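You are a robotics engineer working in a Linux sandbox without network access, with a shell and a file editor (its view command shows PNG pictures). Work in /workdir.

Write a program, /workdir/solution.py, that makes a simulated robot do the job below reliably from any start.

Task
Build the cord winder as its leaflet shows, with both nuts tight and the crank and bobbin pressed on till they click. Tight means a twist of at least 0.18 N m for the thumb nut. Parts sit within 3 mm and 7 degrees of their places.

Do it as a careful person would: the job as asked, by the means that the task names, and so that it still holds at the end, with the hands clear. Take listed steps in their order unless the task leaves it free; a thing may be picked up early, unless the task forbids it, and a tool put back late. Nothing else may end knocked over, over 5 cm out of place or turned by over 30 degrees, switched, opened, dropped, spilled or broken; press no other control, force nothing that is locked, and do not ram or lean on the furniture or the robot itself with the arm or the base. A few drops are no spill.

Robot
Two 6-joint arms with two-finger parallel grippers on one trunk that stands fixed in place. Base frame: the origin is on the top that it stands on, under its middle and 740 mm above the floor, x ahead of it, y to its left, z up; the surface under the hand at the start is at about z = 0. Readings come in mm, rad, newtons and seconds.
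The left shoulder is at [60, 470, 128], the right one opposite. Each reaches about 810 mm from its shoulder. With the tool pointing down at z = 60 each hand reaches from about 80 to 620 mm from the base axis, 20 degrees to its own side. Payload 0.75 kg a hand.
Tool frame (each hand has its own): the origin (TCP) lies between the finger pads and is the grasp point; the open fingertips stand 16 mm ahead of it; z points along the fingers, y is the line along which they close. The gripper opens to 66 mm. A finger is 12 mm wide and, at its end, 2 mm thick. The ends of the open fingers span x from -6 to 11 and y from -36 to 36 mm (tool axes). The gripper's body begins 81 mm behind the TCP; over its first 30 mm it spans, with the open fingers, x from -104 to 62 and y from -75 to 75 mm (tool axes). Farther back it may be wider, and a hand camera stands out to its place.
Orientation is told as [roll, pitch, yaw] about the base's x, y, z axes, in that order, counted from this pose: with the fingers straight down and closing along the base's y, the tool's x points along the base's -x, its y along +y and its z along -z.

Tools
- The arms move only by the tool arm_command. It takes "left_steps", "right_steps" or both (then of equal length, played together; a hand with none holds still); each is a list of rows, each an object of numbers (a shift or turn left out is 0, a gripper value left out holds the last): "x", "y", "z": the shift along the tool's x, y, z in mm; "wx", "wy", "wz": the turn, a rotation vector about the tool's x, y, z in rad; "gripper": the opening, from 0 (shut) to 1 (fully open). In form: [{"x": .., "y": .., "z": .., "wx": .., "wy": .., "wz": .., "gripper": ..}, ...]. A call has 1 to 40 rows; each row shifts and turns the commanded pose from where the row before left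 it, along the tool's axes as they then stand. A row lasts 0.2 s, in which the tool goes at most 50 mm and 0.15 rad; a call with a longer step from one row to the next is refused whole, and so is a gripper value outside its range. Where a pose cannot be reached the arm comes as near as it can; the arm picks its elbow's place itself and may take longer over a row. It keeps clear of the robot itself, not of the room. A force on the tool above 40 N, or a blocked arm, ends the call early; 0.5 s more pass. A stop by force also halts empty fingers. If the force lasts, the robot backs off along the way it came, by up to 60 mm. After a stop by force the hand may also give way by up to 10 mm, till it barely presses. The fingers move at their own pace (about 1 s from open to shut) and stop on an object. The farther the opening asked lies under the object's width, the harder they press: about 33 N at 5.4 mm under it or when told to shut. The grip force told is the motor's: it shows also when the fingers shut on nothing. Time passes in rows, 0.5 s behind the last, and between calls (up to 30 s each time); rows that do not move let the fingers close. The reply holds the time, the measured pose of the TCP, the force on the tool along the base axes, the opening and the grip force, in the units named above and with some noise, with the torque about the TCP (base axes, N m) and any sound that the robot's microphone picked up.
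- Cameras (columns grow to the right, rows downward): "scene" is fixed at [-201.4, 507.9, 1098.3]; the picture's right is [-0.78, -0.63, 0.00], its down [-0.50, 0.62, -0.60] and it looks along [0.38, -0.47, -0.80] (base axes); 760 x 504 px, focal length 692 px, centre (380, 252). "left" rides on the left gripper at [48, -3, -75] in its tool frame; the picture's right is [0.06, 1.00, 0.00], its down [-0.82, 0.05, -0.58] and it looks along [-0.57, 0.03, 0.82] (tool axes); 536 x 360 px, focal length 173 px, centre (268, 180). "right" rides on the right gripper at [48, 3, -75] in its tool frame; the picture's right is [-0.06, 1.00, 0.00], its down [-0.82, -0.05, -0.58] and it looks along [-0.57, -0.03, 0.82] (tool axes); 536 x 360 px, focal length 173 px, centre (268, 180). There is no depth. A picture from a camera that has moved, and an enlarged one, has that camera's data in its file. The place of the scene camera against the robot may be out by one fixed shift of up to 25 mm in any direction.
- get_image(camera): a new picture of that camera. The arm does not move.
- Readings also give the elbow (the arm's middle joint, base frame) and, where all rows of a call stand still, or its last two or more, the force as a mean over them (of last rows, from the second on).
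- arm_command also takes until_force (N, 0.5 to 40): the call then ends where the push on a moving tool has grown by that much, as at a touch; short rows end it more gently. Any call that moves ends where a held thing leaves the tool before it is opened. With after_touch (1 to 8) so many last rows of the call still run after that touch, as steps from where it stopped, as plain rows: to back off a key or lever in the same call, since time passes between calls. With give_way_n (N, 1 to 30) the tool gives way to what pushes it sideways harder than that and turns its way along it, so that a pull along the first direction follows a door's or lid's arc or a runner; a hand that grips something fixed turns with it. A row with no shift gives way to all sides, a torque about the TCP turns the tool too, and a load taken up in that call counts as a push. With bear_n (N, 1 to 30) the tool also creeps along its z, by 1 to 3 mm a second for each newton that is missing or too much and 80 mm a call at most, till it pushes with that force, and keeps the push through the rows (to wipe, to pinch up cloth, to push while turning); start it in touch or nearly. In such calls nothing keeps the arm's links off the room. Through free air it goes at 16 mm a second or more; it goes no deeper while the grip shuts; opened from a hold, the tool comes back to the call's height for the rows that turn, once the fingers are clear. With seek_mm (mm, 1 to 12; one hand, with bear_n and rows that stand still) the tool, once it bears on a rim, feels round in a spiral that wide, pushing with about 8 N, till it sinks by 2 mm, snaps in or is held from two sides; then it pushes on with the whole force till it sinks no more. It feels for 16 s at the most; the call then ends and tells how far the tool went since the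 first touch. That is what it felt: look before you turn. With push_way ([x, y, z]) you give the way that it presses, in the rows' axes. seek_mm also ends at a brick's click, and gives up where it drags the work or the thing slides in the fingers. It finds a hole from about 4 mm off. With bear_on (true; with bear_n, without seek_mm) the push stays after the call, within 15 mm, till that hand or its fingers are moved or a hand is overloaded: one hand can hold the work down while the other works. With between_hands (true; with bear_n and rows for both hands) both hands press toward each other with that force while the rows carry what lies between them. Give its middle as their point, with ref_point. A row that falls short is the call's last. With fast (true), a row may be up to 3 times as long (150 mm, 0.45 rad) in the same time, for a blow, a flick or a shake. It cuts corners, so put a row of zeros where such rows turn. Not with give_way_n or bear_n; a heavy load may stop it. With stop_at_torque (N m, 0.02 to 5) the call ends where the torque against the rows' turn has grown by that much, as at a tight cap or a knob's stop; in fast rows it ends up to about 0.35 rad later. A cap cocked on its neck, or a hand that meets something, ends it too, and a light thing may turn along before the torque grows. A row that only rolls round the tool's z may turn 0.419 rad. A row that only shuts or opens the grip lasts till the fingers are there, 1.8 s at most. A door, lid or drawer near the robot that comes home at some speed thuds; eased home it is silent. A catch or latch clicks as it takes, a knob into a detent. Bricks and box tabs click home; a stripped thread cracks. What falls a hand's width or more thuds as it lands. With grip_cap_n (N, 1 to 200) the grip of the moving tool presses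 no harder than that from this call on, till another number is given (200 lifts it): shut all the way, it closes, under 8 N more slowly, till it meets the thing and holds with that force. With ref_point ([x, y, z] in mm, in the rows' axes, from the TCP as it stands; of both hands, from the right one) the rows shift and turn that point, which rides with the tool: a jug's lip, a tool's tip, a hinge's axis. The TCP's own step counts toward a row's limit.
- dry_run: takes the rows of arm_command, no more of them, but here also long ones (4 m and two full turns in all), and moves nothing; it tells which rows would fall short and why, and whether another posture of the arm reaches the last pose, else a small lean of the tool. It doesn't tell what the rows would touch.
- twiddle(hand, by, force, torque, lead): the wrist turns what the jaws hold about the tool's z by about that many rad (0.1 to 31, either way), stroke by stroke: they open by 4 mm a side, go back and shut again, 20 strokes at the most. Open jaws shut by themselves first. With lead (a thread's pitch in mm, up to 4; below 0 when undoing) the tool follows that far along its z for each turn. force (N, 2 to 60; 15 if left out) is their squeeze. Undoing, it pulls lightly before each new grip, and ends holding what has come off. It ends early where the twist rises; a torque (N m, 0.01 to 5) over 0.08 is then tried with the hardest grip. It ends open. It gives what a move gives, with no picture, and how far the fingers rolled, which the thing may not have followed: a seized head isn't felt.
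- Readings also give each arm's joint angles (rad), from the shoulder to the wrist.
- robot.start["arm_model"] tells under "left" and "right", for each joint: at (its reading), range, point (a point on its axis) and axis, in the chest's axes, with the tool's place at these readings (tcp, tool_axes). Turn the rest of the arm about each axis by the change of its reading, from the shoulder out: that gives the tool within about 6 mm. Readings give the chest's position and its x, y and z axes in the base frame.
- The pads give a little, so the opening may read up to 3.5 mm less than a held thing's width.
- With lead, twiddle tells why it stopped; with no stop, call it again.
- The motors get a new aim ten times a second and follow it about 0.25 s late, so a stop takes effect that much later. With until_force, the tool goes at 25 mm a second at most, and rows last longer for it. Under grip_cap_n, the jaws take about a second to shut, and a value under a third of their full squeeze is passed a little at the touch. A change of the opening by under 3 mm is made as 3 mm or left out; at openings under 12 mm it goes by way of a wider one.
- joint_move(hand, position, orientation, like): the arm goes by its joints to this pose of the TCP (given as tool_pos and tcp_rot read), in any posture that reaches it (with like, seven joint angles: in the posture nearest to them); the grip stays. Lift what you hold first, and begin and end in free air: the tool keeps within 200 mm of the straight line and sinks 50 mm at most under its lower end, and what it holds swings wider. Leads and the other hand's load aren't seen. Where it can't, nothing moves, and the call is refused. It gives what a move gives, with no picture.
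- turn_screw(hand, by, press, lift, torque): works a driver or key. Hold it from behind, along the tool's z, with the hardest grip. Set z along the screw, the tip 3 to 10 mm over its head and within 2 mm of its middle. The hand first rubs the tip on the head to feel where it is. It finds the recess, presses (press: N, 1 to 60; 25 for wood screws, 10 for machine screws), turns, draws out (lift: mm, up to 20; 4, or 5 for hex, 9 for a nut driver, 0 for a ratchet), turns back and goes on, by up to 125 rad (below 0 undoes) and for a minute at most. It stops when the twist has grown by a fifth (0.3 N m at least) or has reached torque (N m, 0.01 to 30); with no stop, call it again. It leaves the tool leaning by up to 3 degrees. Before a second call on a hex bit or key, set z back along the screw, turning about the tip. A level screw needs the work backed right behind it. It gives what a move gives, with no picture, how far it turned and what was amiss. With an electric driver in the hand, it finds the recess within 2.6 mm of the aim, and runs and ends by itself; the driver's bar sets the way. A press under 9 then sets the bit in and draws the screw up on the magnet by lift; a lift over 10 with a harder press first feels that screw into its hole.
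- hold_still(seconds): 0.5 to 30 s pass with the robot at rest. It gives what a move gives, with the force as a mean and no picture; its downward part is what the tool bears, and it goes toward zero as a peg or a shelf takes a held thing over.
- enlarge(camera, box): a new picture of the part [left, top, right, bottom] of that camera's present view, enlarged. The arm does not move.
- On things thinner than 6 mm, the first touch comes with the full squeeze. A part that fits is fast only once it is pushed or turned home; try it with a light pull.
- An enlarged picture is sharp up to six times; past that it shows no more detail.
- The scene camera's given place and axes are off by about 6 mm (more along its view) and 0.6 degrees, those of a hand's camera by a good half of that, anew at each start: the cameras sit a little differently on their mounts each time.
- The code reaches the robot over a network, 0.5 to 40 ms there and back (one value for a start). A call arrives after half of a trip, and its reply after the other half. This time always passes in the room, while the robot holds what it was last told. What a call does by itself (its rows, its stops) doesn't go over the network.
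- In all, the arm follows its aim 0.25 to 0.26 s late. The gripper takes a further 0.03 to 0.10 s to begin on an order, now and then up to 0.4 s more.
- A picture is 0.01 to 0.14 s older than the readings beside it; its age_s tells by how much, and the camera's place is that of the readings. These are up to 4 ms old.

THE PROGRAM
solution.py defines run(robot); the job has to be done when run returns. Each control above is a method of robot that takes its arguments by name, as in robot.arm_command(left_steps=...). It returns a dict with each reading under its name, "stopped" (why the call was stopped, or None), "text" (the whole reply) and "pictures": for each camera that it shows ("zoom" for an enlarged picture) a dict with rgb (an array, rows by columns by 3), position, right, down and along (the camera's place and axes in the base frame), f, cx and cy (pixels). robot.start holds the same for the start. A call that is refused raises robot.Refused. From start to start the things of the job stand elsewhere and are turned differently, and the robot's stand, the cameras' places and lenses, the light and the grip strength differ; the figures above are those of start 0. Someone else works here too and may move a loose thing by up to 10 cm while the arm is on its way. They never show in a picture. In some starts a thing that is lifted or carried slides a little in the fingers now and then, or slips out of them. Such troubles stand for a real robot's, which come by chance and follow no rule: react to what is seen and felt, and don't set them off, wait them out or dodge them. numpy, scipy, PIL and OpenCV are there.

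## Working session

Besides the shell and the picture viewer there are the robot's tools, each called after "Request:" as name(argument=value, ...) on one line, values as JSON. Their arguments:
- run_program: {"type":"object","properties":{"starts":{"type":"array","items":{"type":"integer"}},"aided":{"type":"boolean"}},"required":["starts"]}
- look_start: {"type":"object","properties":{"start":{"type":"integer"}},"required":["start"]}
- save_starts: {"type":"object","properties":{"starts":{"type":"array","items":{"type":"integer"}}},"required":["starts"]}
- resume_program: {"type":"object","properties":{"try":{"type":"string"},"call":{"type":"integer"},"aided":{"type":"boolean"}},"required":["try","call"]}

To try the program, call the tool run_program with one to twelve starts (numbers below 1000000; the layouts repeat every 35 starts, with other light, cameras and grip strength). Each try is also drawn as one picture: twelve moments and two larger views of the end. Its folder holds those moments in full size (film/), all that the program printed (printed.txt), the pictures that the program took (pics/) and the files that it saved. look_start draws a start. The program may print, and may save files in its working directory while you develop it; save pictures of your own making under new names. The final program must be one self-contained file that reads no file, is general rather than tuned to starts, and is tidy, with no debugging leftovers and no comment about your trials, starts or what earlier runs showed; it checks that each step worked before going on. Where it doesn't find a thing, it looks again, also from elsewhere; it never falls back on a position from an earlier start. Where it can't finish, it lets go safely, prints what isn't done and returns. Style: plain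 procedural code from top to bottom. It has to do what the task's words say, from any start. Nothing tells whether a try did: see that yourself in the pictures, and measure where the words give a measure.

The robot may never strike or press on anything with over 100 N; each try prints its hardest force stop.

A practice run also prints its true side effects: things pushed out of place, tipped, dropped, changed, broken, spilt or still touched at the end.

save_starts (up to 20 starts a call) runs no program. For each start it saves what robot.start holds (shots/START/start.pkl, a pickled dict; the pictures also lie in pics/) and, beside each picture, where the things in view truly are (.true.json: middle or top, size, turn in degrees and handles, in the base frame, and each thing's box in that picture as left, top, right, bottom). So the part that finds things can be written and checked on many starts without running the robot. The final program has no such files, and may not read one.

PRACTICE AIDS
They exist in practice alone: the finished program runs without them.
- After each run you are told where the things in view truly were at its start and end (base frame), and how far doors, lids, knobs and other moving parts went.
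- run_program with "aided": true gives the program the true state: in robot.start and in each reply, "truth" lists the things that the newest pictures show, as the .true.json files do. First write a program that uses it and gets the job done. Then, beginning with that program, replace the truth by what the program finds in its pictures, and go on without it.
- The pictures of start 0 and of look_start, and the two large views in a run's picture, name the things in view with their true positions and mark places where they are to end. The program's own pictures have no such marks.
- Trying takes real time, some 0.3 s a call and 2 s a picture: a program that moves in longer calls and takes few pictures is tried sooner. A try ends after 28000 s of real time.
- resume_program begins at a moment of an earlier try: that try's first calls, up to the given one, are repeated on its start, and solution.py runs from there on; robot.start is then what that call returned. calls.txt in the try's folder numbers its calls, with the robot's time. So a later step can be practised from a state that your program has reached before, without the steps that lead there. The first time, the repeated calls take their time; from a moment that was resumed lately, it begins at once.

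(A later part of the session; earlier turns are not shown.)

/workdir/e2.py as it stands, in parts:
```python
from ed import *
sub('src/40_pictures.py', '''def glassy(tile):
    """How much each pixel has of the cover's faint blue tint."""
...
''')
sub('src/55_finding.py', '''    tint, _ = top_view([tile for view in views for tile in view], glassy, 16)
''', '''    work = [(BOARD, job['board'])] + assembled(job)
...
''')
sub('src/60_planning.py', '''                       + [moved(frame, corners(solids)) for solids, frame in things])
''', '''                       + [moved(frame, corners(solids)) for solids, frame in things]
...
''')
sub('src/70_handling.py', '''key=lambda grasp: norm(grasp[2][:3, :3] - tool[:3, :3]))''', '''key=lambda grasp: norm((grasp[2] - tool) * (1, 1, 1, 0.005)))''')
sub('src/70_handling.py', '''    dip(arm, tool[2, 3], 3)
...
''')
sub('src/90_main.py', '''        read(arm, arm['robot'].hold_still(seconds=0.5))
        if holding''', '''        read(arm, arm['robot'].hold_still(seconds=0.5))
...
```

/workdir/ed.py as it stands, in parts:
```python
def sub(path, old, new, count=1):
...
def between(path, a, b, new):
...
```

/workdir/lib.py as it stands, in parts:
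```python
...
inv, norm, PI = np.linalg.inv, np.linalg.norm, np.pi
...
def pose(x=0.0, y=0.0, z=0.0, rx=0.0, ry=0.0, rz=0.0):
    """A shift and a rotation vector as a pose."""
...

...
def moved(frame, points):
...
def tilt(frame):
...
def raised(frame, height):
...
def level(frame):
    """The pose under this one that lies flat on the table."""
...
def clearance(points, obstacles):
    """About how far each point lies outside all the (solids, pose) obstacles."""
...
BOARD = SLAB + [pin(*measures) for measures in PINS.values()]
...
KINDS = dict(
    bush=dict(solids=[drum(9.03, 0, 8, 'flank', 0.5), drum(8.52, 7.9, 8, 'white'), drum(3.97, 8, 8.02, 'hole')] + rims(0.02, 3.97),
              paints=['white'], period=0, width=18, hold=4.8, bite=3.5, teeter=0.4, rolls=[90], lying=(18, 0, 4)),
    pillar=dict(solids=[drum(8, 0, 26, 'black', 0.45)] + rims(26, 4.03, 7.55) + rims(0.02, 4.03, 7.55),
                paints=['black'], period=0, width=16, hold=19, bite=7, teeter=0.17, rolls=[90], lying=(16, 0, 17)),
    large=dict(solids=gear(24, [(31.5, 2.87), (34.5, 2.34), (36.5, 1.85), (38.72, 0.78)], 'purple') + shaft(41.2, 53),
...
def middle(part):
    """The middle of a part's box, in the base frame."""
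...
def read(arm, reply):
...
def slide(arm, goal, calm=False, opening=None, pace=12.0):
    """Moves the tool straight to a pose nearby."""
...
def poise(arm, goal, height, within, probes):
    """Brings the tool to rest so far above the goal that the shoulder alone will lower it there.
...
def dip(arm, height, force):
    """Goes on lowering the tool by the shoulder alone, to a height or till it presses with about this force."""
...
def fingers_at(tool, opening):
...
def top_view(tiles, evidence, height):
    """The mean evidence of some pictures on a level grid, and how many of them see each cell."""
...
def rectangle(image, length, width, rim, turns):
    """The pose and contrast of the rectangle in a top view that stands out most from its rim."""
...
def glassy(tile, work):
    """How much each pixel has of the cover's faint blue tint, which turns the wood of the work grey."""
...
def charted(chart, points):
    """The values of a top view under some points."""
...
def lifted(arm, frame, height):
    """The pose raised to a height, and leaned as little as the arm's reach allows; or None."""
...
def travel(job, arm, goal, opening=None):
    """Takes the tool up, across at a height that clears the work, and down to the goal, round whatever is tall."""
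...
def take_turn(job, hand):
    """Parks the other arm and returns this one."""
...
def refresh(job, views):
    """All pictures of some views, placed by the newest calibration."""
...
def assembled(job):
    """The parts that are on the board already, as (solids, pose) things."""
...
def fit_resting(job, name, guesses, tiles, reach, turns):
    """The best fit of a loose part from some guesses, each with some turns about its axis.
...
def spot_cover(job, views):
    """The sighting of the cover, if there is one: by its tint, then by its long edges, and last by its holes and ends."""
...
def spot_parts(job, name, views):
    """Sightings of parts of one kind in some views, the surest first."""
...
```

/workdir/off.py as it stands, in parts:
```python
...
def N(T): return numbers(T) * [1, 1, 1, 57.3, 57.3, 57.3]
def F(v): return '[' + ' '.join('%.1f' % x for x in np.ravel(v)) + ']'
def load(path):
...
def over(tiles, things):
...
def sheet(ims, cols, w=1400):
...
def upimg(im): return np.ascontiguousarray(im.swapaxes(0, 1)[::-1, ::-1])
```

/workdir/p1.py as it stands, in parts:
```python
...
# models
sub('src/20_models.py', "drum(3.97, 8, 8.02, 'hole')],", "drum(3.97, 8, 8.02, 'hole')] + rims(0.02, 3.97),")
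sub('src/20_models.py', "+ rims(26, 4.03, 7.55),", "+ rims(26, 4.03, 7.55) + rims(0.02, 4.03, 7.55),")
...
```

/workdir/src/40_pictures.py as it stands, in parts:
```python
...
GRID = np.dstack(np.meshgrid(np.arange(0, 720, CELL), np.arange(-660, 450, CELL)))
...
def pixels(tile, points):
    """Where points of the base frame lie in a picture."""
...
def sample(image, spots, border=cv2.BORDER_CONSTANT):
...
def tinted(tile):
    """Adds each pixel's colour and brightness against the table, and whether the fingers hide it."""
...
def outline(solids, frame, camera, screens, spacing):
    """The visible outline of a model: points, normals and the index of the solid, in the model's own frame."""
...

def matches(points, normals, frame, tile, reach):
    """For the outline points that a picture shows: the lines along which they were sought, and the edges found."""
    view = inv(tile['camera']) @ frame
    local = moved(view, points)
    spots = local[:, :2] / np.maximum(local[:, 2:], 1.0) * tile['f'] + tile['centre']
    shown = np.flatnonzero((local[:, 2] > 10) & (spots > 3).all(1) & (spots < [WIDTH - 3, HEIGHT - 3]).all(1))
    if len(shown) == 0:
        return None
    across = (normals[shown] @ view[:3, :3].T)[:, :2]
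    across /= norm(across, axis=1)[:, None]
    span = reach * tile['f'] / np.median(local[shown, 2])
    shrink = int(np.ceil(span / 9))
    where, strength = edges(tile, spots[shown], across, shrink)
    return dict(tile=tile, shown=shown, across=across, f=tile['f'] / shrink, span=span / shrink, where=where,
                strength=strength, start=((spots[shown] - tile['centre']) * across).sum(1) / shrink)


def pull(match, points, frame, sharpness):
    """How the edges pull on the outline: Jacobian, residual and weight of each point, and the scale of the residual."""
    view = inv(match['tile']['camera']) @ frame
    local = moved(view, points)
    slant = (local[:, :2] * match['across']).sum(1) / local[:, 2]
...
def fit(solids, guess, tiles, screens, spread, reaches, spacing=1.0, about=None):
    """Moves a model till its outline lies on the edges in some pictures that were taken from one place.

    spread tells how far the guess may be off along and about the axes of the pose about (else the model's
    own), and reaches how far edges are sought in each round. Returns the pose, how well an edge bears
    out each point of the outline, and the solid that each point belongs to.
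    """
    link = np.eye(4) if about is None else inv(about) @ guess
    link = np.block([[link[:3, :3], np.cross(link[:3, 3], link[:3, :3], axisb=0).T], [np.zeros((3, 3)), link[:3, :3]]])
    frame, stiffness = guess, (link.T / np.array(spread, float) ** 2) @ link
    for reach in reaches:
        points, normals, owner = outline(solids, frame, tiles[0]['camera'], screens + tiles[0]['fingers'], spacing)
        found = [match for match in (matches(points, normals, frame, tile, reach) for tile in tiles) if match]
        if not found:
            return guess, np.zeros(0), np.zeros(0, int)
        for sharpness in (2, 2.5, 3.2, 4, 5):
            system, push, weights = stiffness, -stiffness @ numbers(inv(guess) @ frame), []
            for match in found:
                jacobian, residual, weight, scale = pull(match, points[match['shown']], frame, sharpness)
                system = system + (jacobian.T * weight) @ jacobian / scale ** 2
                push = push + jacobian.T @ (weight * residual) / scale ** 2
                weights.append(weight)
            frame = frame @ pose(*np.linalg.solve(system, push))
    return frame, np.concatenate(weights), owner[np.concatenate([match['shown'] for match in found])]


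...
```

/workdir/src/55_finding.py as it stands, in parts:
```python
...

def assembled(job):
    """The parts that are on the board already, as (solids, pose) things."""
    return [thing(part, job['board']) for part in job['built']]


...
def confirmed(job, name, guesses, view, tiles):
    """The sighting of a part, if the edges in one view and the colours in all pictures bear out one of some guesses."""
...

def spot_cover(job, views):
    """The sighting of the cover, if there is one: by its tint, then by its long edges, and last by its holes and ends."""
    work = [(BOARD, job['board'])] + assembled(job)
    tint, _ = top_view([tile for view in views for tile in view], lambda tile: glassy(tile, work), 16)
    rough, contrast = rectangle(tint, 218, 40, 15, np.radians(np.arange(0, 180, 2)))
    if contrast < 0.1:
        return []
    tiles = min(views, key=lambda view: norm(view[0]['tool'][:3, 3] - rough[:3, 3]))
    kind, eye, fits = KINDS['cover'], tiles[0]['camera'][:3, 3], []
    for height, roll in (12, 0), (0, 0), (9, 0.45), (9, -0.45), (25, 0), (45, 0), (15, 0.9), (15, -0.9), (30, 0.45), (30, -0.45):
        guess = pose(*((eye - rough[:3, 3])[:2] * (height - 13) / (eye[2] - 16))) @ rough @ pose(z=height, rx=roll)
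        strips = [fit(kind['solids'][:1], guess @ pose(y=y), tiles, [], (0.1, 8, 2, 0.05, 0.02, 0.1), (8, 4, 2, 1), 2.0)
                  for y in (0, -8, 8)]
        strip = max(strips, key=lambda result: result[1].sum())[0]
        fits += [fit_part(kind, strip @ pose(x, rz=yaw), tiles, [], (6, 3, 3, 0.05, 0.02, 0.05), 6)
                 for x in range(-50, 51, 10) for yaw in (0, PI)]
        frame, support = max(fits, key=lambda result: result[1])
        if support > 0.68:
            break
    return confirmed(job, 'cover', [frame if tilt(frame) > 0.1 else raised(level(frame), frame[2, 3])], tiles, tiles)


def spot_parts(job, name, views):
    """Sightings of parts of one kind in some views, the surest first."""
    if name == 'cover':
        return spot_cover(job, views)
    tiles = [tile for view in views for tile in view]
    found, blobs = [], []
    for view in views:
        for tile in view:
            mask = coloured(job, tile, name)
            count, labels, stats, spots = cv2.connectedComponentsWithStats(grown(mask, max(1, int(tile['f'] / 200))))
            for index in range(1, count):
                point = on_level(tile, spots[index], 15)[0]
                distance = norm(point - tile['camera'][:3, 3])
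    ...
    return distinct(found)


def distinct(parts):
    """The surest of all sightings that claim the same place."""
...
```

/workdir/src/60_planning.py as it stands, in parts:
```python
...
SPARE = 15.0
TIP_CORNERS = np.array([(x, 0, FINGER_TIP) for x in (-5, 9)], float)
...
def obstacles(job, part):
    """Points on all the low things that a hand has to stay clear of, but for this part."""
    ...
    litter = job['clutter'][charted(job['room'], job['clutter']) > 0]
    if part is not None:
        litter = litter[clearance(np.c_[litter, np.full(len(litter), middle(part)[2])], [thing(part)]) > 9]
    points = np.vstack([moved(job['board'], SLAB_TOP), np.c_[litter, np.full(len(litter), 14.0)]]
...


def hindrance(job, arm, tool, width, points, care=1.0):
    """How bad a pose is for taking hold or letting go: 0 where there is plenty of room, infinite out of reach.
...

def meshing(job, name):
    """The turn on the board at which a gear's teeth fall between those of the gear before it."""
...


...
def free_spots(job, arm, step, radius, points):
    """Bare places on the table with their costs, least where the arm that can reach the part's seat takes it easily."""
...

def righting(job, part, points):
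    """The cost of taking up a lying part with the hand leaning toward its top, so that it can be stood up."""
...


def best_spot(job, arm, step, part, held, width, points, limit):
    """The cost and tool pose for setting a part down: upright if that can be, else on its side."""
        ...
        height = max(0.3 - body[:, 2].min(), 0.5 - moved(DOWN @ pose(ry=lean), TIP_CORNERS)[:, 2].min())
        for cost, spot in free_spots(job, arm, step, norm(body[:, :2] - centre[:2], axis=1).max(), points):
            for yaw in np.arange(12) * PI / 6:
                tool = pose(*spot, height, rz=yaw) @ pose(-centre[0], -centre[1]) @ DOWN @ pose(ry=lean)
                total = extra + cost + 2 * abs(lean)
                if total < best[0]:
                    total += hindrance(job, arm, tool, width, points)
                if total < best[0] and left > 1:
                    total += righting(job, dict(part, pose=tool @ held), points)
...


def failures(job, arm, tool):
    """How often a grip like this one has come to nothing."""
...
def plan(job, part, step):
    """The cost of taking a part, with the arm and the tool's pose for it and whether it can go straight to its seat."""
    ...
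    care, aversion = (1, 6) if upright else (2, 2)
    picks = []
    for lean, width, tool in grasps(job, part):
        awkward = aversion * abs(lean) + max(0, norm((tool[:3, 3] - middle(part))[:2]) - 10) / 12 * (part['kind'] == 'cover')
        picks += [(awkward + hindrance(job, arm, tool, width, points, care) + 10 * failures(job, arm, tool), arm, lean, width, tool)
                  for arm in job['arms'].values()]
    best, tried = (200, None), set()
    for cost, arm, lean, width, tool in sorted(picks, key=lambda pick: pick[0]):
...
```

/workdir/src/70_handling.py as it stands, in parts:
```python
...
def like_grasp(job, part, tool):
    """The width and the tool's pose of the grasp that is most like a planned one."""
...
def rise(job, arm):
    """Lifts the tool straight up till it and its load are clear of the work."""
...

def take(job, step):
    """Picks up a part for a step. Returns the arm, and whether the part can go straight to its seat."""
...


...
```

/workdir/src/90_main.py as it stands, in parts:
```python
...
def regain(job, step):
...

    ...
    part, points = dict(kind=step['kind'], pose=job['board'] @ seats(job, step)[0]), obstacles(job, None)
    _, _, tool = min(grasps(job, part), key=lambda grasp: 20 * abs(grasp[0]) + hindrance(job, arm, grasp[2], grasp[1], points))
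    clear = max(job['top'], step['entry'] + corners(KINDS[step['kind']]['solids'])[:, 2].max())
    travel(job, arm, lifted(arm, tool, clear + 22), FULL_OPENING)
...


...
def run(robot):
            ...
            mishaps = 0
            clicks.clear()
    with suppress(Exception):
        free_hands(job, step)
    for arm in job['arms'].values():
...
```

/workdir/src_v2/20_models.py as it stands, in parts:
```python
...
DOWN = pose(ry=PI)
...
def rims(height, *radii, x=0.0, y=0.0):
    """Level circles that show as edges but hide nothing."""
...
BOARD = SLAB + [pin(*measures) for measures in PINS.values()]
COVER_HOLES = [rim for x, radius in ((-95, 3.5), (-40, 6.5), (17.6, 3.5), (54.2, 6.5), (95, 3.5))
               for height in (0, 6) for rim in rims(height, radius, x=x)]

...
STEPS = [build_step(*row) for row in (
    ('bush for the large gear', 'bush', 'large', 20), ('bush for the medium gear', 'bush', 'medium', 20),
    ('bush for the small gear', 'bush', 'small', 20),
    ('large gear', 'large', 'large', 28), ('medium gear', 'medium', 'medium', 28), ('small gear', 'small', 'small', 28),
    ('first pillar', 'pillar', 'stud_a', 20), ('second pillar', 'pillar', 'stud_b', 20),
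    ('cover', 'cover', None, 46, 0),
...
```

```bash
cd /workdir && cat > t47.py <<'E'
from off import *
import glob,sys
def truth(D):
    c,yaw,tl,ft,_,bc,byaw=D['true']; B=pose(bc[0],bc[1],0,rz=np.radians(byaw))
    return moved(inv(B),c), min(tl,180-tl)
def files():
    seen=[]
    for d in sorted(glob.glob('runs/04[3-9]_start*')):
        for p in sorted(glob.glob(d+'/cov_*.pkl'),key=lambda p:int(p.split('_')[-1][:-4])): yield p
if __name__=='__main__':
    n=bad=0; T=0
    for p in files():
        if len(sys.argv)>1 and not any(a in p for a in sys.argv[1:]): continue
        D=pickle.load(open(p,'rb')); job,views=D['job'],D['views']; refresh(job,views)
        c,tl=truth(D); t0=time.time(); r=spot_cover(job,views); T+=time.time()-t0; n+=1
        if r:
            m=moved(inv(job['board']),middle(r[0])); e=norm(m-c); et=57.3*tilt(r[0]['pose'])-tl
            if e>4 or abs(et)>5 or r[0]['support']<0.6 or len(sys.argv)>1: print(p[5:],'true',F(c),tl,'err %.1f %.0f sup %.2f'%(e,et,r[0]['support']),flush=True); bad+=e>6 or abs(et)>10
        else: print(p[5:],'true',F(c),tl,'none',flush=True); bad+=1
    print(n,bad,'%.0fs'%T)
E
python3 t47.py
```

```text
043_start1/cov_1564.pkl true [-30.0 -84.0 3.0] 0 err 4.9 19 sup 0.47
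043_start1/cov_1733.pkl true [-30.0 -84.0 3.0] 0 err 15.0 46 sup 0.52
043_start12/cov_679.pkl true [-4.0 -49.0 23.0] 0 err 1.5 69 sup 0.54
043_start12/cov_991.pkl true [-38.0 -99.0 3.0] 0 err 0.5 6 sup 0.59
043_start16/cov_881.pkl true [3.4 30.2 53.0] 52 err 9.9 -36 sup 0.52
043_start16/cov_936.pkl true [3.4 30.2 53.0] 52 err 22.2 -6 sup 0.47
043_start16/cov_1084.pkl true [3.4 31.2 53.0] 53 err 44.9 -5 sup 0.53
043_start16/cov_1144.pkl true [3.4 31.2 53.0] 53 err 10.4 -36 sup 0.51
043_start16/cov_1199.pkl true [3.4 31.2 53.0] 53 err 22.8 -6 sup 0.48
043_start16/cov_1259.pkl true [3.3 33.2 52.0] 52 err 5.6 -2 sup 0.62
043_start16/cov_1346.pkl true [3.3 33.2 52.0] 53 err 44.8 -7 sup 0.48
043_start16/cov_1440.pkl true [4.2 34.3 52.0] 53 err 21.8 -12 sup 0.49
043_start2/cov_733.pkl true [-17.2 74.0 15.0] 37 none
043_start4/cov_1164.pkl true [-9.0 85.7 3.0] 0 err 0.5 1 sup 0.60
043_start7/cov_748.pkl true [-42.2 76.0 14.0] 34 err 7.3 1 sup 0.65
043_start7/cov_902.pkl true [-198.0 -182.7 3.0] 0 err 4.6 1 sup 0.71
58 12 527s
```

```bash
cd /workdir && cat > t48.py <<'E'
from off import *
from t47 import truth
import sys
ims=[]
for p in sys.argv[1:]:
    D=pickle.load(open('runs/'+p,'rb')); job,views=D['job'],D['views']; refresh(job,views)
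    work=[(BOARD,job['board'])]+assembled(job)
    tint,_=top_view([t for v in views for t in v],lambda t:glassy(t,work),16)
    rough,con=rectangle(tint,218,40,15,np.radians(np.arange(0,180,2)))
    c,tl=truth(D); print(p,'con %.2f'%con,F(N(inv(job['board'])@rough)),F(c),[int(norm(v[0]['tool'][:3,3]-rough[:3,3])) for v in views])
    tiles=min(views,key=lambda v:norm(v[0]['tool'][:3,3]-rough[:3,3]))
    r=spot_cover(job,views); things=[(KINDS['cover']['solids'],s['pose']) for s in r]
    o=over(tiles,things); ims+=[o[2],o[3]]
    ims.append(np.uint8(np.dstack([upimg(np.clip(tint*255,0,255))[60:200,130:330]]*3)))
sheet(ims,3,1400)
E
python3 t48.py 043_start2/cov_733.pkl 043_start12/cov_679.pkl 043_start1/cov_1733.pkl 043_start16/cov_881.pkl
```

```text
043_start2/cov_733.pkl con 0.31 [-500.5 146.9 0.0 0.0 0.0 -86.4] [-17.2 74.0 15.0] [329, 383, 462, 556, 640, 926, 813, 703]
043_start12/cov_679.pkl con 0.65 [-5.9 -53.6 0.0 -0.0 -0.0 -166.3] [-4.0 -49.0 23.0] [419, 327, 261, 238, 266, 387, 297]
043_start1/cov_1733.pkl con 0.25 [-27.7 -81.2 0.0 0.0 0.0 178.2] [-30.0 -84.0 3.0] [409, 316, 245, 224, 431, 336, 258]
043_start16/cov_881.pkl con 0.68 [6.3 44.3 0.0 0.0 0.0 172.0] [3.4 30.2 53.0] [344, 258, 205, 218, 273, 426, 325, 243]
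```

View /workdir/pics/a.jpg

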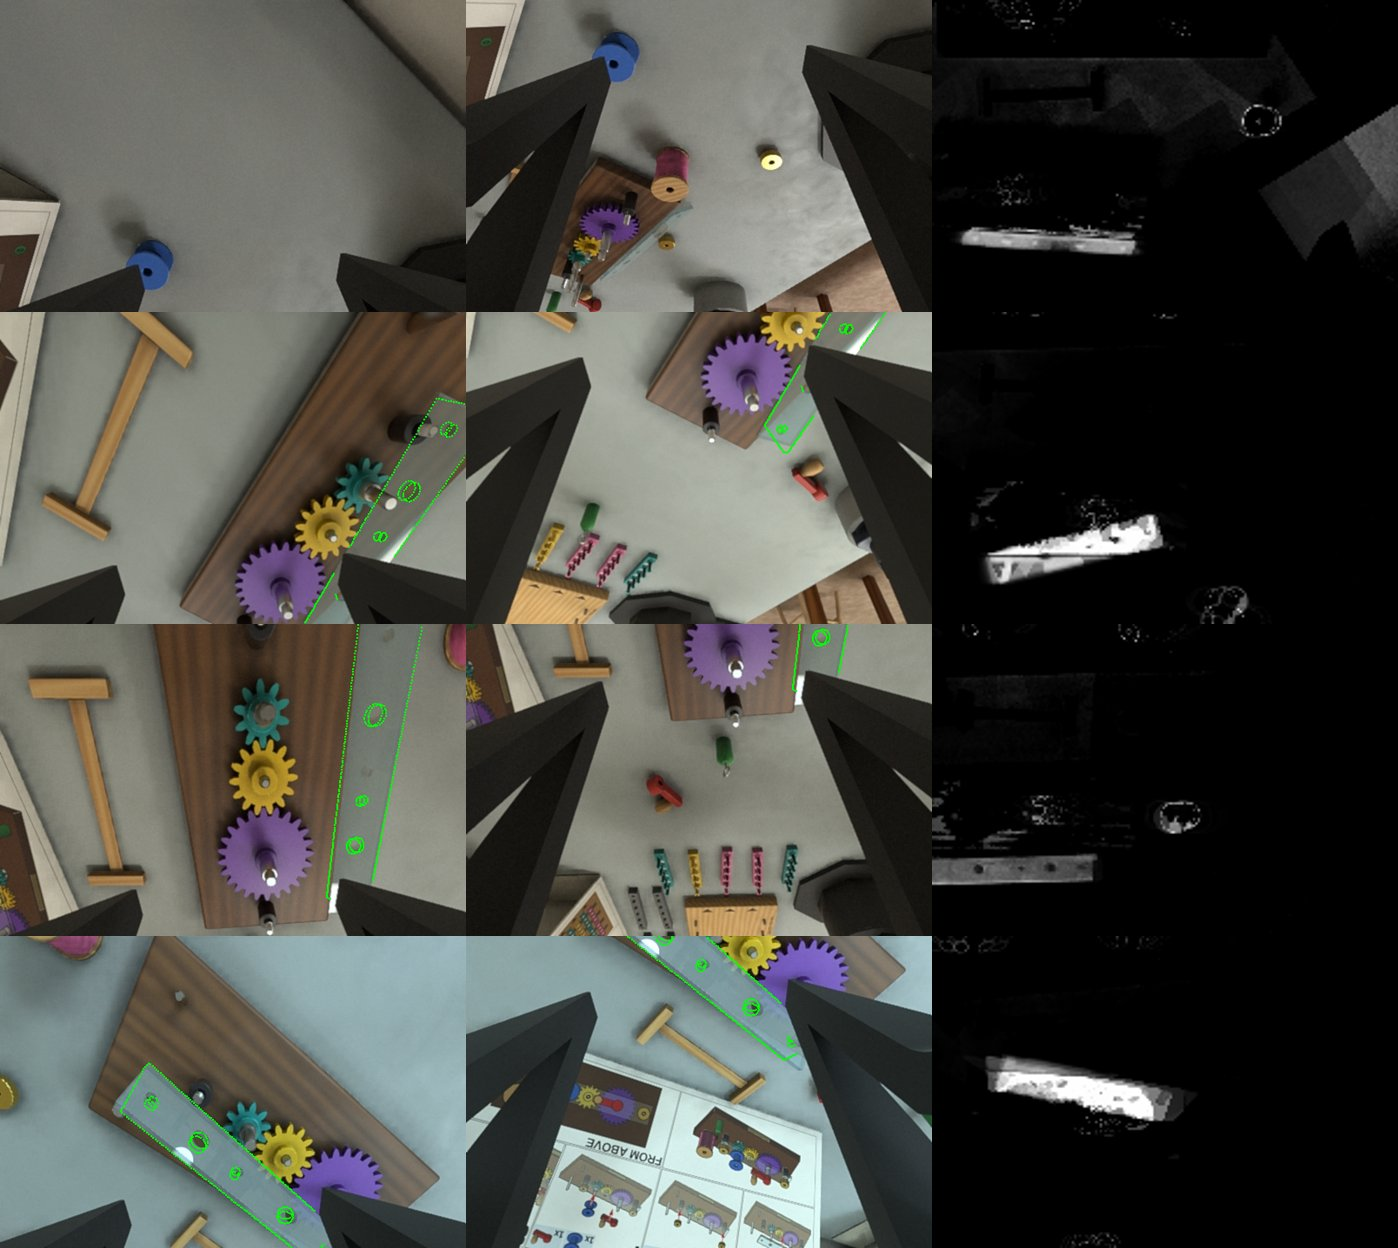

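```bash
cd /workdir && cat > e3.py <<'E'
from ed import *
sub('src/40_pictures.py', '''def matches(points, normals, frame, tile, reach):''', '''def matches(points, normals, owner, frame, tile, reach):''')
sub('src/40_pictures.py', '''    return dict(tile=tile, shown=shown, across=across, f=tile['f'] / shrink, span=span / shrink, where=where,
                strength=strength, start=((spots[shown] - tile['centre']) * across).sum(1) / shrink)


def pull(match, points, frame, sharpness):
    """How the edges pull on the outline: Jacobian, residual and weight of each point, and the scale of the residual."""
    view = inv(match['tile']['camera']) @ frame
''', '''    return dict(tile=tile, points=points[shown], owner=owner[shown], across=across, f=tile['f'] / shrink, span=span / shrink,
                where=where, strength=strength, start=((spots[shown] - tile['centre']) * across).sum(1) / shrink)


def pull(match, frame, sharpness):
    """How the edges pull on the outline: Jacobian, residual and weight of each point, and the scale of the residual."""
    view, points = inv(match['tile']['camera']) @ frame, match['points']
''')
sub('src/40_pictures.py', '''in some pictures that were taken from one place.''', '''in some pictures.''')
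sub('src/40_pictures.py', '''        points, normals, owner = outline(solids, frame, tiles[0]['camera'], screens + tiles[0]['fingers'], spacing)
        found = [match for match in (matches(points, normals, frame, tile, reach) for tile in tiles) if match]
        if not found:
''', '''        places = {tile['camera'].tobytes(): tile for tile in tiles}
        outlines = {key: outline(solids, frame, tile['camera'], screens + tile['fingers'], spacing) for key, tile in places.items()}
        found = [match for match in (matches(*outlines[tile['camera'].tobytes()], frame, tile, reach) for tile in tiles) if match]
        if not found:
''')
sub('src/40_pictures.py', "pull(match, points[match['shown']], frame, sharpness)", "pull(match, frame, sharpness)")
sub('src/40_pictures.py', "owner[np.concatenate([match['shown'] for match in found])]", "np.concatenate([match['owner'] for match in found])")
between('src/55_finding.py', 'def spot_cover', 'def spot_parts', '''def plainness(view, points):
    """How plainly a view shows some points: more, the more of them are in sight and the nearer they are."""
    shown = np.max([sample(np.float32(~tinted(tile)['hidden']), pixels(tile, points)[None])[0] for tile in view], axis=0)
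    return (shown / norm(points - view[0]['camera'][:3, 3], axis=1) ** 2).sum()


def fit_cover(job, rough, views):
    """The sighting of the cover near a rough pose, from the two best views: first by its long edges, then by its holes and ends."""
    solids, fits = KINDS['cover']['solids'], []
    views = sorted(views, key=lambda view: -plainness(view, moved(rough, np.linspace((-109, 0, 16), (109, 0, 16), 23))))
    tiles = [tile for view in views[:2] for tile in view]
    eye = np.mean([tile['camera'][:3, 3] for tile in tiles], axis=0)
    for height, roll in COVER_POSES:
        guess = pose(*((eye - rough[:3, 3])[:2] * (height - 13) / (eye[2] - 16))) @ rough @ pose(z=height, rx=roll)
        strips = [fit(solids[:1], guess @ pose(y=y), tiles, [], (0.1, 8, 2, 0.05, 0.02, 0.1), (8, 4, 2), 2.5) for y in (0, -8, 8)]
        strip = max(strips, key=lambda result: result[1].sum())[0]
        for start in (strip @ pose(x, rz=yaw) for x in range(-50, 51, 10) for yaw in (0, PI)):
            frame, support, _ = fit(solids, start, tiles, [], (6, 3, 3, 0.05, 0.02, 0.05), (6, 3.3, 1.8), 1.2)
            if moved(frame, solids[0]['points'])[:, 2].min() > -5 and abs(frame[2, 0]) < 0.45:
                fits.append((support.sum() / (len(support) + 15), frame))
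        if max([0] + [support for support, _ in fits]) > GOOD:
            break
    best = [frame for _, frame in sorted(fits, key=lambda result: -result[0])[:1]]
    return [seen for frame in best
            for seen in confirmed(job, 'cover', [frame if tilt(frame) > 0.1 else raised(level(frame), frame[2, 3])], views[0], views[0])]


def spot_cover(job, views):
    """Sightings of the cover, sought where a strip of its size and tint stands out."""
    work, found = [(BOARD, job['board'])] + assembled(job), []
    tint, _ = top_view([tile for view in views for tile in view], lambda tile: glassy(tile, work), 16)
    for _ in range(3):
        rough, contrast = rectangle(tint, 218, 40, 15, np.radians(np.arange(0, 180, 2)))
        if contrast < 0.1 or any(seen['support'] > 0.55 for seen in found):
            break
        found += fit_cover(job, rough, views)
        tint[(abs((GRID - rough[:2, 3]) @ rough[:2, :2]) < (140, 50)).all(2)] = 0
    return distinct(found)


''')
sub('src/55_finding.py', '''def assembled(job):''', '''# Heights and rolls at which the cover is sought: on its rest, on the table, on the board, or leaning on something.
COVER_POSES = [(12, 0), (0, 0), (20, 0)] + [(height, side * roll) for height, roll in ((10, 0.5), (32, 0.5), (50, 0.9), (15, 0.9))
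                                            for side in (1, -1)] + [(45, 0), (68, 0)]
GOOD = 0.72


def assembled(job):''')
E
python3 e3.py && ./build.sh && python3 - <<'E'
s=open('/workdir/t47.py').read()
s=s.replace("if e>4 or abs(et)>5 or r[0]['support']<0.6 or len(sys.argv)>1","if e>4 or abs(et)>5 or r[0]['support']<0.58 or time.time()-t0>25 or len(sys.argv)>1").replace("sup %.2f'%(e,et,r[0]['support'])","sup %.2f %.0fs'%(e,et,r[0]['support'],time.time()-t0)")
open('/workdir/t47.py','w').write(s)
E
(python3 t47.py start1/ start2/ > o1.txt &  python3 t47.py start12 start16 > o2.txt; wait); cat o1.txt o2.txt | cut -c5-
```

```text
start1/cov_627.pkl true [-15.6 -78.3 13.0] 33 err 0.4 0 sup 0.69 8s
start1/cov_723.pkl true [-17.0 57.7 23.0] 0 err 1.6 1 sup 0.76 3s
start1/cov_820.pkl true [-31.5 88.5 3.0] 0 err 1.7 0 sup 0.67 19s
start1/cov_902.pkl true [-30.5 87.5 3.0] 0 err 1.5 1 sup 0.69 20s
start1/cov_1044.pkl true [-19.1 54.7 23.0] 0 err 0.7 0 sup 0.77 5s
start1/cov_1140.pkl true [-6.2 -34.8 36.0] 42 err 0.4 -0 sup 0.62 21s
start1/cov_1229.pkl true [-2.8 -50.9 23.0] 0 err 0.5 1 sup 0.77 3s
start1/cov_1375.pkl true [-253.5 -124.2 3.0] 0 err 2.6 0 sup 0.76 2s
start1/cov_1473.pkl true [-28.8 -80.0 13.0] 30 err 0.6 0 sup 0.69 3s
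start1/cov_1564.pkl true [-30.0 -84.0 3.0] 0 err 7.1 18 sup 0.47 17s
start1/cov_1651.pkl true [-30.0 -84.0 3.0] 0 err 1.8 0 sup 0.70 2s
start1/cov_1733.pkl true [-30.0 -84.0 3.0] 0 err 1.1 1 sup 0.62 17s
start2/cov_634.pkl true [-17.0 -72.4 21.0] 11 err 0.8 -0 sup 0.63 2s
start2/cov_733.pkl true [-17.2 74.0 15.0] 37 err 1.0 0 sup 0.66 27s
start2/cov_783.pkl true [-17.2 74.0 15.0] 37 err 1.2 0 sup 0.73 9s
start2/cov_915.pkl true [-33.3 74.9 14.0] 36 err 0.1 0 sup 0.71 7s
start2/cov_1050.pkl true [-9.7 -75.9 21.0] 10 err 1.7 -0 sup 0.65 3s
start2/cov_1149.pkl true [-37.7 -77.8 18.0] 18 err 1.4 1 sup 0.64 3s
start2/cov_1246.pkl true [-19.6 79.8 14.0] 29 err 0.7 -1 sup 0.69 3s
start2/cov_1378.pkl true [-15.7 -91.3 11.0] 20 err 0.6 -3 sup 0.71 2s
start2/cov_1468.pkl true [-15.6 -92.3 11.0] 21 err 0.7 -3 sup 0.72 3s
 179s
start12/cov_679.pkl true [-4.0 -49.0 23.0] 0 err 7.0 4 sup 0.60 16s
start12/cov_815.pkl true [-16.0 -95.0 16.0] 13 err 0.8 0 sup 0.66 2s
start12/cov_901.pkl true [-25.0 -14.0 56.0] 18 err 1.4 -0 sup 0.71 10s
start12/cov_991.pkl true [-38.0 -99.0 3.0] 0 err 1.4 2 sup 0.67 17s
start12/cov_1085.pkl true [-4.0 89.0 15.0] 17 err 0.7 0 sup 0.63 4s
start12/cov_1176.pkl true [-24.0 53.0 23.0] 0 err 0.3 1 sup 0.76 3s
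start12/cov_1274.pkl true [-263.8 -76.8 3.0] 0 err 2.6 0 sup 0.76 2s
start12/cov_1365.pkl true [-26.9 90.0 3.0] 0 err 1.8 0 sup 0.69 20s
start12/cov_1447.pkl true [-26.9 90.0 3.0] 0 err 1.5 0 sup 0.76 3s
start12/cov_1529.pkl true [-26.9 89.0 3.0] 0 err 1.6 0 sup 0.70 23s
start12/cov_1605.pkl true [-28.5 88.5 3.0] 0 err 0.9 0 sup 0.73 2s
start16/cov_609.pkl true [-34.1 -55.9 23.0] 0 err 1.4 0 sup 0.78 3s
start16/cov_743.pkl true [-50.4 82.5 15.0] 24 err 1.1 0 sup 0.62 19s
start16/cov_881.pkl true [3.4 30.2 53.0] 52 err 0.6 0 sup 0.71 12s
start16/cov_936.pkl true [3.4 30.2 53.0] 52 err 0.3 0 sup 0.71 15s
start16/cov_996.pkl true [3.4 30.2 53.0] 52 err 0.3 -0 sup 0.72 11s
start16/cov_1084.pkl true [3.4 31.2 53.0] 53 err 0.5 0 sup 0.68 15s
start16/cov_1144.pkl true [3.4 31.2 53.0] 53 err 1.4 -0 sup 0.70 15s
start16/cov_1199.pkl true [3.4 31.2 53.0] 53 err 0.3 0 sup 0.72 14s
start16/cov_1259.pkl true [3.3 33.2 52.0] 52 err 1.1 -0 sup 0.72 10s
start16/cov_1346.pkl true [3.3 33.2 52.0] 53 err 0.5 -1 sup 0.68 12s
start16/cov_1440.pkl true [4.2 34.3 52.0] 53 err 0.7 -1 sup 0.69 14s
start16/cov_1494.pkl true [4.2 34.3 52.0] 53 err 0.8 -1 sup 0.71 10s
 250s
```

```bash
cd /workdir && cat > e4.py <<'E'
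from ed import *
sub('src/55_finding.py', "GOOD = 0.72\n", "")
sub('src/55_finding.py', "> GOOD:", "> 0.72:")
sub('src/60_planning.py', '''def meshing(job, name):''', '''def off_middle(part, tool):
    """The cost of holding the cover toward one end."""
    return max(0, norm((tool[:3, 3] - middle(part))[:2]) - 10) / 12 * (part['kind'] == 'cover')


def meshing(job, name):''')
sub('src/60_planning.py', '''    picks = []
    for lean, width, tool in grasps(job, part):
        awkward = aversion * abs(lean) + max(0, norm((tool[:3, 3] - middle(part))[:2]) - 10) / 12 * (part['kind'] == 'cover')
        picks += [(awkward + hindrance(job, arm, tool, width, points, care) + 10 * failures(job, arm, tool), arm, lean, width, tool)
                  for arm in job['arms'].values()]
''', '''    picks = [(hindrance(job, arm, tool, width, points, care) + aversion * abs(lean) + off_middle(part, tool)
              + 10 * failures(job, arm, tool), arm, lean, width, tool)
             for lean, width, tool in grasps(job, part) for arm in job['arms'].values()]
''')
sub('src/90_main.py', '''    _, _, tool = min(grasps(job, part), key=lambda grasp: 20 * abs(grasp[0]) + hindrance(job, arm, grasp[2], grasp[1], points))
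''', '''    _, tool = min(((20 * abs(lean) + off_middle(part, tool) + hindrance(job, arm, tool, width, points), tool)
                   for lean, width, tool in grasps(job, part)), key=lambda option: option[0])
''')
sub('src/90_main.py', '''            clicks.clear()
''', '''            clicks.clear()
            job['failed'].clear()
''')
sub('src/60_planning.py', '''        for cost, spot in free_spots(job, arm, step, norm(body[:, :2] - centre[:2], axis=1).max(), points):
''', '''        for cost, spot in free_spots(job, arm, step, min(norm(body[:, :2] - centre[:2], axis=1).max(), 60), points):
''')
sub('src/60_planning.py', '''                total = extra + cost + 2 * abs(lean)
''', '''                total = extra + cost + 2 * abs(lean)
                if total < best[0] and step['kind'] == 'cover':
                    total += cramping(job, tool @ held, points)
''')
sub('src/60_planning.py', '''def righting(job''', '''def cramping(job, frame, points):
    """How bad a place is for laying the long cover down."""
    free = (abs(moved(inv(frame), points)[:, :2]) - (109, 20)).max(1).min()
    free = min(free, charted(job['room'], moved(frame, KINDS['cover']['solids'][0]['points'])).min())
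    return np.inf if free < 8 else max(0, (35 - free) / 12) ** 2


def righting(job''')
sub('src/70_handling.py', '''def take(job, step):''', '''def wedged(job, part, tool):
    """Whether the cover leans too steeply, or lies too close to something, to be taken like this."""
    room, failed = clearance(obstacles(job, part), fingers_at(tool, KINDS['cover']['width'] + SPARE)).min(), len(job['failed'])
    return tilt(part['pose']) > 0.68 - 0.15 * min(failed, 2) or room < min(2 * failed, 4)


def drag_clear(job, part):
    """Hooks a corner of the shut fingers into a large hole of the cover, and draws it away from the middle of the board."""
    frame, points, options = part['pose'], obstacles(job, part), []
    across = frame[:3, 1] * (1, 1, 0) / norm(frame[:2, 1])
    shift = pose(*(22 * across * np.sign(across @ (middle(part) - job['board'][:3, 3]))))
    for x in LARGE_HOLES:
        for lean, corner in zip((0.35, -0.35), TIP_CORNERS):
            for yaw in np.arange(12) * PI / 6:
                tool = pose(*moved(frame, (x, 0, 2.5)), rz=yaw) @ DOWN @ pose(ry=lean) @ pose(*-corner)
                options += [(sum(hindrance(job, arm, end, -SPARE, points) for end in (tool, shift @ tool)), arm, tool)
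                            for arm in job['arms'].values()]
    _, arm, tool = min(options, key=lambda option: option[0])
    travel(job, take_turn(job, arm['hand']), lifted(arm, tool, job['top'] + 26), 0)
    slide(arm, raised(tool, 14), calm=True)
    poise(arm, tool, 8, 1.5, TIP_CORNERS)
    dip(arm, tool[2, 3], 3)
    slide(arm, shift @ raised(tool, -3), pace=5)
    rise(job, arm)
    part['pose'] = shift @ frame
    job['failed'].clear()


def take(job, step):''')
sub('src/70_handling.py', '''        if part is not None:
            job['failed']''', '''        if part is not None and part['kind'] == 'cover' and wedged(job, part, like_grasp(job, part, tool)[1]):
            drag_clear(job, part)
        elif part is not None:
            job['failed']''')
sub('src/20_models.py', '''COVER_HOLES = [rim for x, radius in ((-95, 3.5), (-40, 6.5), (17.6, 3.5), (54.2, 6.5), (95, 3.5))
               for height in (0, 6) for rim in rims(height, radius, x=x)]''', '''SMALL_HOLES, LARGE_HOLES = (-95, 17.6, 95), (-40, 54.2)
COVER_HOLES = [rim for x in SMALL_HOLES + LARGE_HOLES for height in (0, 6) for rim in rims(height, 3.5 + 3 * (x in LARGE_HOLES), x=x)]''')
E
python3 e4.py && ./build.sh && cat > t49.py <<'E'
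from off import *
import glob,lib
# initial stocks: is the cover on its rest ever taken for wedged, and is there a place to lay it down?
for p in sorted(glob.glob('runs/04[23]_start*/ck_*.pkl')):
    job=pickle.load(open(p,'rb'))['job']
    if len(job['built'])!=8 or int(p.split('_')[-1][:-4])>600: continue
    job['failed']=[]; cs=[q for q in job['loose'] if q['kind']=='cover']
    if not cs: continue
    part=cs[0]; c,(arm,tool,d)=plan(job,part,STEPS[8]); pts=obstacles(job,part); t0=time.time()
    cost,down=best_spot(job,arm,STEPS[8],part,inv(tool)@part['pose'],40,pts,500)
    print(p[5:],'cost %.1f room %.1f x %.0f'%(c,clearance(pts,fingers_at(tool,55)).min(),(inv(tool)@part['pose'])[0,3]),wedged(job,part,tool),'spot %.1f %.1fs'%(cost,time.time()-t0))
E
python3 t49.py
```

```text
042_start36/ck_549.pkl cost 8.7 room 25.0 x 1 False spot 0.4 0.0s
042_start37/ck_568.pkl cost 11.3 room 24.7 x 2 False spot 0.6 0.1s
042_start42/ck_538.pkl cost 6.1 room 27.3 x 2 False spot 0.0 0.0s
042_start53/ck_590.pkl cost 20.7 room 41.7 x 1 False spot 0.6 0.1s
043_start1/ck_530.pkl cost 10.3 room 25.3 x 1 False spot 0.4 0.1s
043_start12/ck_590.pkl cost 10.8 room 40.5 x 1 False spot 0.4 0.0s
043_start16/ck_513.pkl cost 9.1 room 18.3 x 2 False spot 0.0 0.0s
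043_start2/ck_536.pkl cost 11.4 room 25.3 x 2 False spot 0.6 0.1s
043_start4/ck_516.pkl cost 13.3 room 44.0 x 2 False spot 0.0 0.0s
043_start7/ck_515.pkl cost 6.6 room 26.8 x 2 False spot 0.0 0.1s
```

```bash
cd /workdir && sed -n '/DONE cover/,/DONE second thumb/p' runs/042_start53/log.txt | grep -vE ' tw |regrip|poise|pin sup|checkpoint|shut' | cut -c1-170 | head -50; ls runs/042_start53/*.pkl | grep -v ck_ | tr '\n' ' '
```

```text
653/1065 DONE cover cpu 188
653/1065 choose first thumb nut [364.8 -455.4 6.1] score 1.67 right lean -0 direct 5s
656/1079  find None
656/1079 choose first thumb nut [364.7 -455.5 7.7] score 1.54 right lean 43 relay 9s
659/1097  find None
659/1097 choose first thumb nut [363.5 -455.3 3.9] score 1.55 right lean -0 direct 5s
662/1108  find None
662/1108 choose first thumb nut [364.7 -455.5 7.9] score 1.52 right lean 43 relay 11s
665/1126  find None
665/1126 choose first thumb nut [363.6 -455.4 4.2] score 1.53 right lean -0 direct 5s
668/1139  find ('[1.1 -0.0 0.5]', 'sup 0.61 score 1.54')
676/1152   dip left -1.5 calls 3 force [-3.5 -0.2 1.3] off [-0.0 0.7
681/1159   load sup 0.72 d [-0.1 -0.1 0.0 -0.0 0.2 -0.0] held [0.2 -0.1 18.5] open 24.8
687/1168   base True 0.75/0.44 0.49/0.28 0.51/0.20 0.57/0.31 0.75/0.43 0.60/0.27 0.52/0.17 0.44/0.24 0.27/0.06 0.34/0.07 0.38/0.11 0.37/0.11 0.42/0.14 0.75/0.43 0.41/0.13
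689/1170   load sup 0.70 d [0.0 0.0 -0.1 -0.0 -0.0 0.0] held [0.1 -0.1 18.5] open 24.8
695/1177   load sup 0.69 d [0.0 0.0 -0.0 -0.0 -0.0 0.0] held [0.1 -0.1 18.6] open 24.8
698/1185   dip left 7.8 calls 1 force [1.6 1.3 3.7] off [-1.2 -0.3
706/1192   base True 0.79/0.49 d [-0.1 -0.1 0.0]
708/1195   load sup 0.69 d [-0.0 -0.0 0.0 -0.1 0.0 -0.0] held [0.2 -0.1 18.5] open 24.8
714/1202   load sup 0.69 d [0.0 0.1 -0.1 0.4 -0.0 0.0] held [0.1 -0.1 18.6] open 24.8
720/1214   dip left -0.1 calls 3 force [-5.5 -9.7 -1.1] off [-0.3 0.1
722/1215   load sup 0.69 d [0.0 0.0 -0.0 0.3 -0.0 0.0] held [0.0 -0.2 18.7] open 24.8
722/1215   entered nut right off [-0.3 0.0] tilt 0.2
735/1235   dip left -0.5 calls 1 force [-5.1 -6.8 0.8] off [0.3 -0.8 
847/1364   screwed None 34 35
853/1371  on_pin None sup 0.65 d [-3.1 0.3 -0.5 -0.0 -0.6 -3.2]
858/1372   base True 0.83/0.56 d [-0.4 -1.8 0.4]
860/1374  on_pin [-0.2 1.0 -1.6 -0.1 0.1 1.4] sup 0.68 d [-1.0 -0.2 -1.6 -0.1 -0.1 1.4]
860/1374 DONE first thumb nut cpu 228
860/1374 choose second thumb nut [564.1 -433.8 6.6] score 1.59 right lean 50 relay 5s
864/1394  find ('[-3.1 -0.0 0.7]', 'sup 0.58 score 1.42')
871/1407   dip left 0.0 calls 2 force [-1.6 -1.0 3.5] off [-0.7 1.7
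876/1414 !! sight_load the nut does not sit in the fingers as it should
886/1438   load sup 0.41 d [2.3 -1.2 -2.8 -1.1 -0.9 -0.5] held [-5.6 -0.0 14.4] open 24.4
895/1454   dip left -0.7 calls 3 force [-2.4 0.2 2.4] off [0.3 0.9
899/1460  set down [456.7 -428.8 10.1]
905/1468   seek [323.8 -126.0 -88.7]
911/1480   base True 0.83/0.75 d [0.3 0.1 0.1]
913/1482  on_pin None sup 0.23 d [-0.3 0.5 -0.6 -0.5 -0.5 0.9]
951/1537 stock 18s bobbin[331.1 -355.8]1.68 spool[184.6 -161.9]1.62 crank[405.3 63.5]1.61* guide[508.1 189.6]1.58 nut[452.1 -426.3]1.54*
951/1537 choose second thumb nut [452.1 -426.3 12.2] score 1.54 right lean 17 relay 1s
955/1576  find ('[-1.1 0.1 -0.7]', 'sup 0.61 score 1.47')
961/1588   dip left -0.7 calls 1 force [-5.1 -1.8 0.8] off [-1.0 -0.2 
966/1594   load sup 0.70 d [0.9 -0.3 -0.8 -0.1 -0.3 -0.2] held [-6.2 -0.2 8.0] open 24.4
970/1611   load sup 0.70 d [-0.0 -0.0 -0.2 0.0 -0.0 0.0] held [-6.3 -0.2 8.2] open 24.4
978/1625   dip left -0.2 calls 2 force [-5.9 0.8 1.8] off [-0.3 -0.3 
982/1632  set down [371.9 -411.1 11.1]
982/1632 choose second thumb nut [377.5 -407.9 11.1] score 1.50 right lean 34 relay 4s
986/1648  find ('[1.6 -1.9 -0.5]', 'sup 0.61 score 1.55')
994/1662   dip left -0.8 calls 3 force [-2.2 -0.1 1.7] off [-0.3 0.1 
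runs/042_start53/err_876_0.pkl runs/042_start53/err_876_1.pkl runs/042_start53/find_323_0.pkl runs/042_start53/find_323_1.pkl runs/042_start53/find_656_0.pkl runs/042_start53/find_656_1.pkl runs/042_start53/find_659_0.pkl runs/042_start53/find_659_1.pkl runs/042_start53/find_662_0.pkl runs/042_start53/find_662_1.pkl runs/042_start53/find_665_0.pkl runs/042_start53/find_665_1.pkl runs/042_start53/seated_853_0.pkl runs/042_start53/seated_853_1.pkl runs/042_start53/seated_913_0.pkl runs/042_start53/seated_913_1.pkl 
```

```bash
cd /workdir && cat > t50.py <<'E'
from off import *
import sys
ims=[]
for p in sys.argv[1:]:
    job,tiles=load('runs/'+p)
    if len(tiles)>1: continue
    found=spot_parts(job,'nut',[tiles]); c=middle(found[0])
    row=[tiles[0]['rgb']]; txt=[]
    for g in pose(c[0],c[1],0), pose(c[0],c[1],13,rx=PI):
        f,s=fit_resting(job,'nut',[g],tiles,4,1); row+=over(tiles,[(KINDS['nut']['solids'],f)]); txt.append('%.2f z%.1f'%(s,middle(dict(kind='nut',pose=f))[2]))
    print(p,txt); ims+=row
sheet(ims,3,1300)
E
python3 t50.py 042_start53/find_656_1.pkl 042_start53/find_659_1.pkl 042_start53/find_665_1.pkl; python3 - <<'E'
import json,glob
from collections import Counter
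C=Counter()
for p in glob.glob('/workdir/shots/*/pics/*scene.true.json'):
    T=json.load(open(p)); T=T.get('things',T) if isinstance(T,dict) else T
    for t in T: C[(t['name'],t.get('tilt'))]+=1
print({k:v for k,v in C.items() if k[1]})
E
```

```text
042_start53/find_656_1.pkl ['0.61 z4.9', '0.62 z7.7']
042_start53/find_659_1.pkl ['0.63 z4.3', '0.60 z6.1']
042_start53/find_665_1.pkl ['0.60 z4.1', '0.60 z6.1']
{('crank', 89): 20}
```

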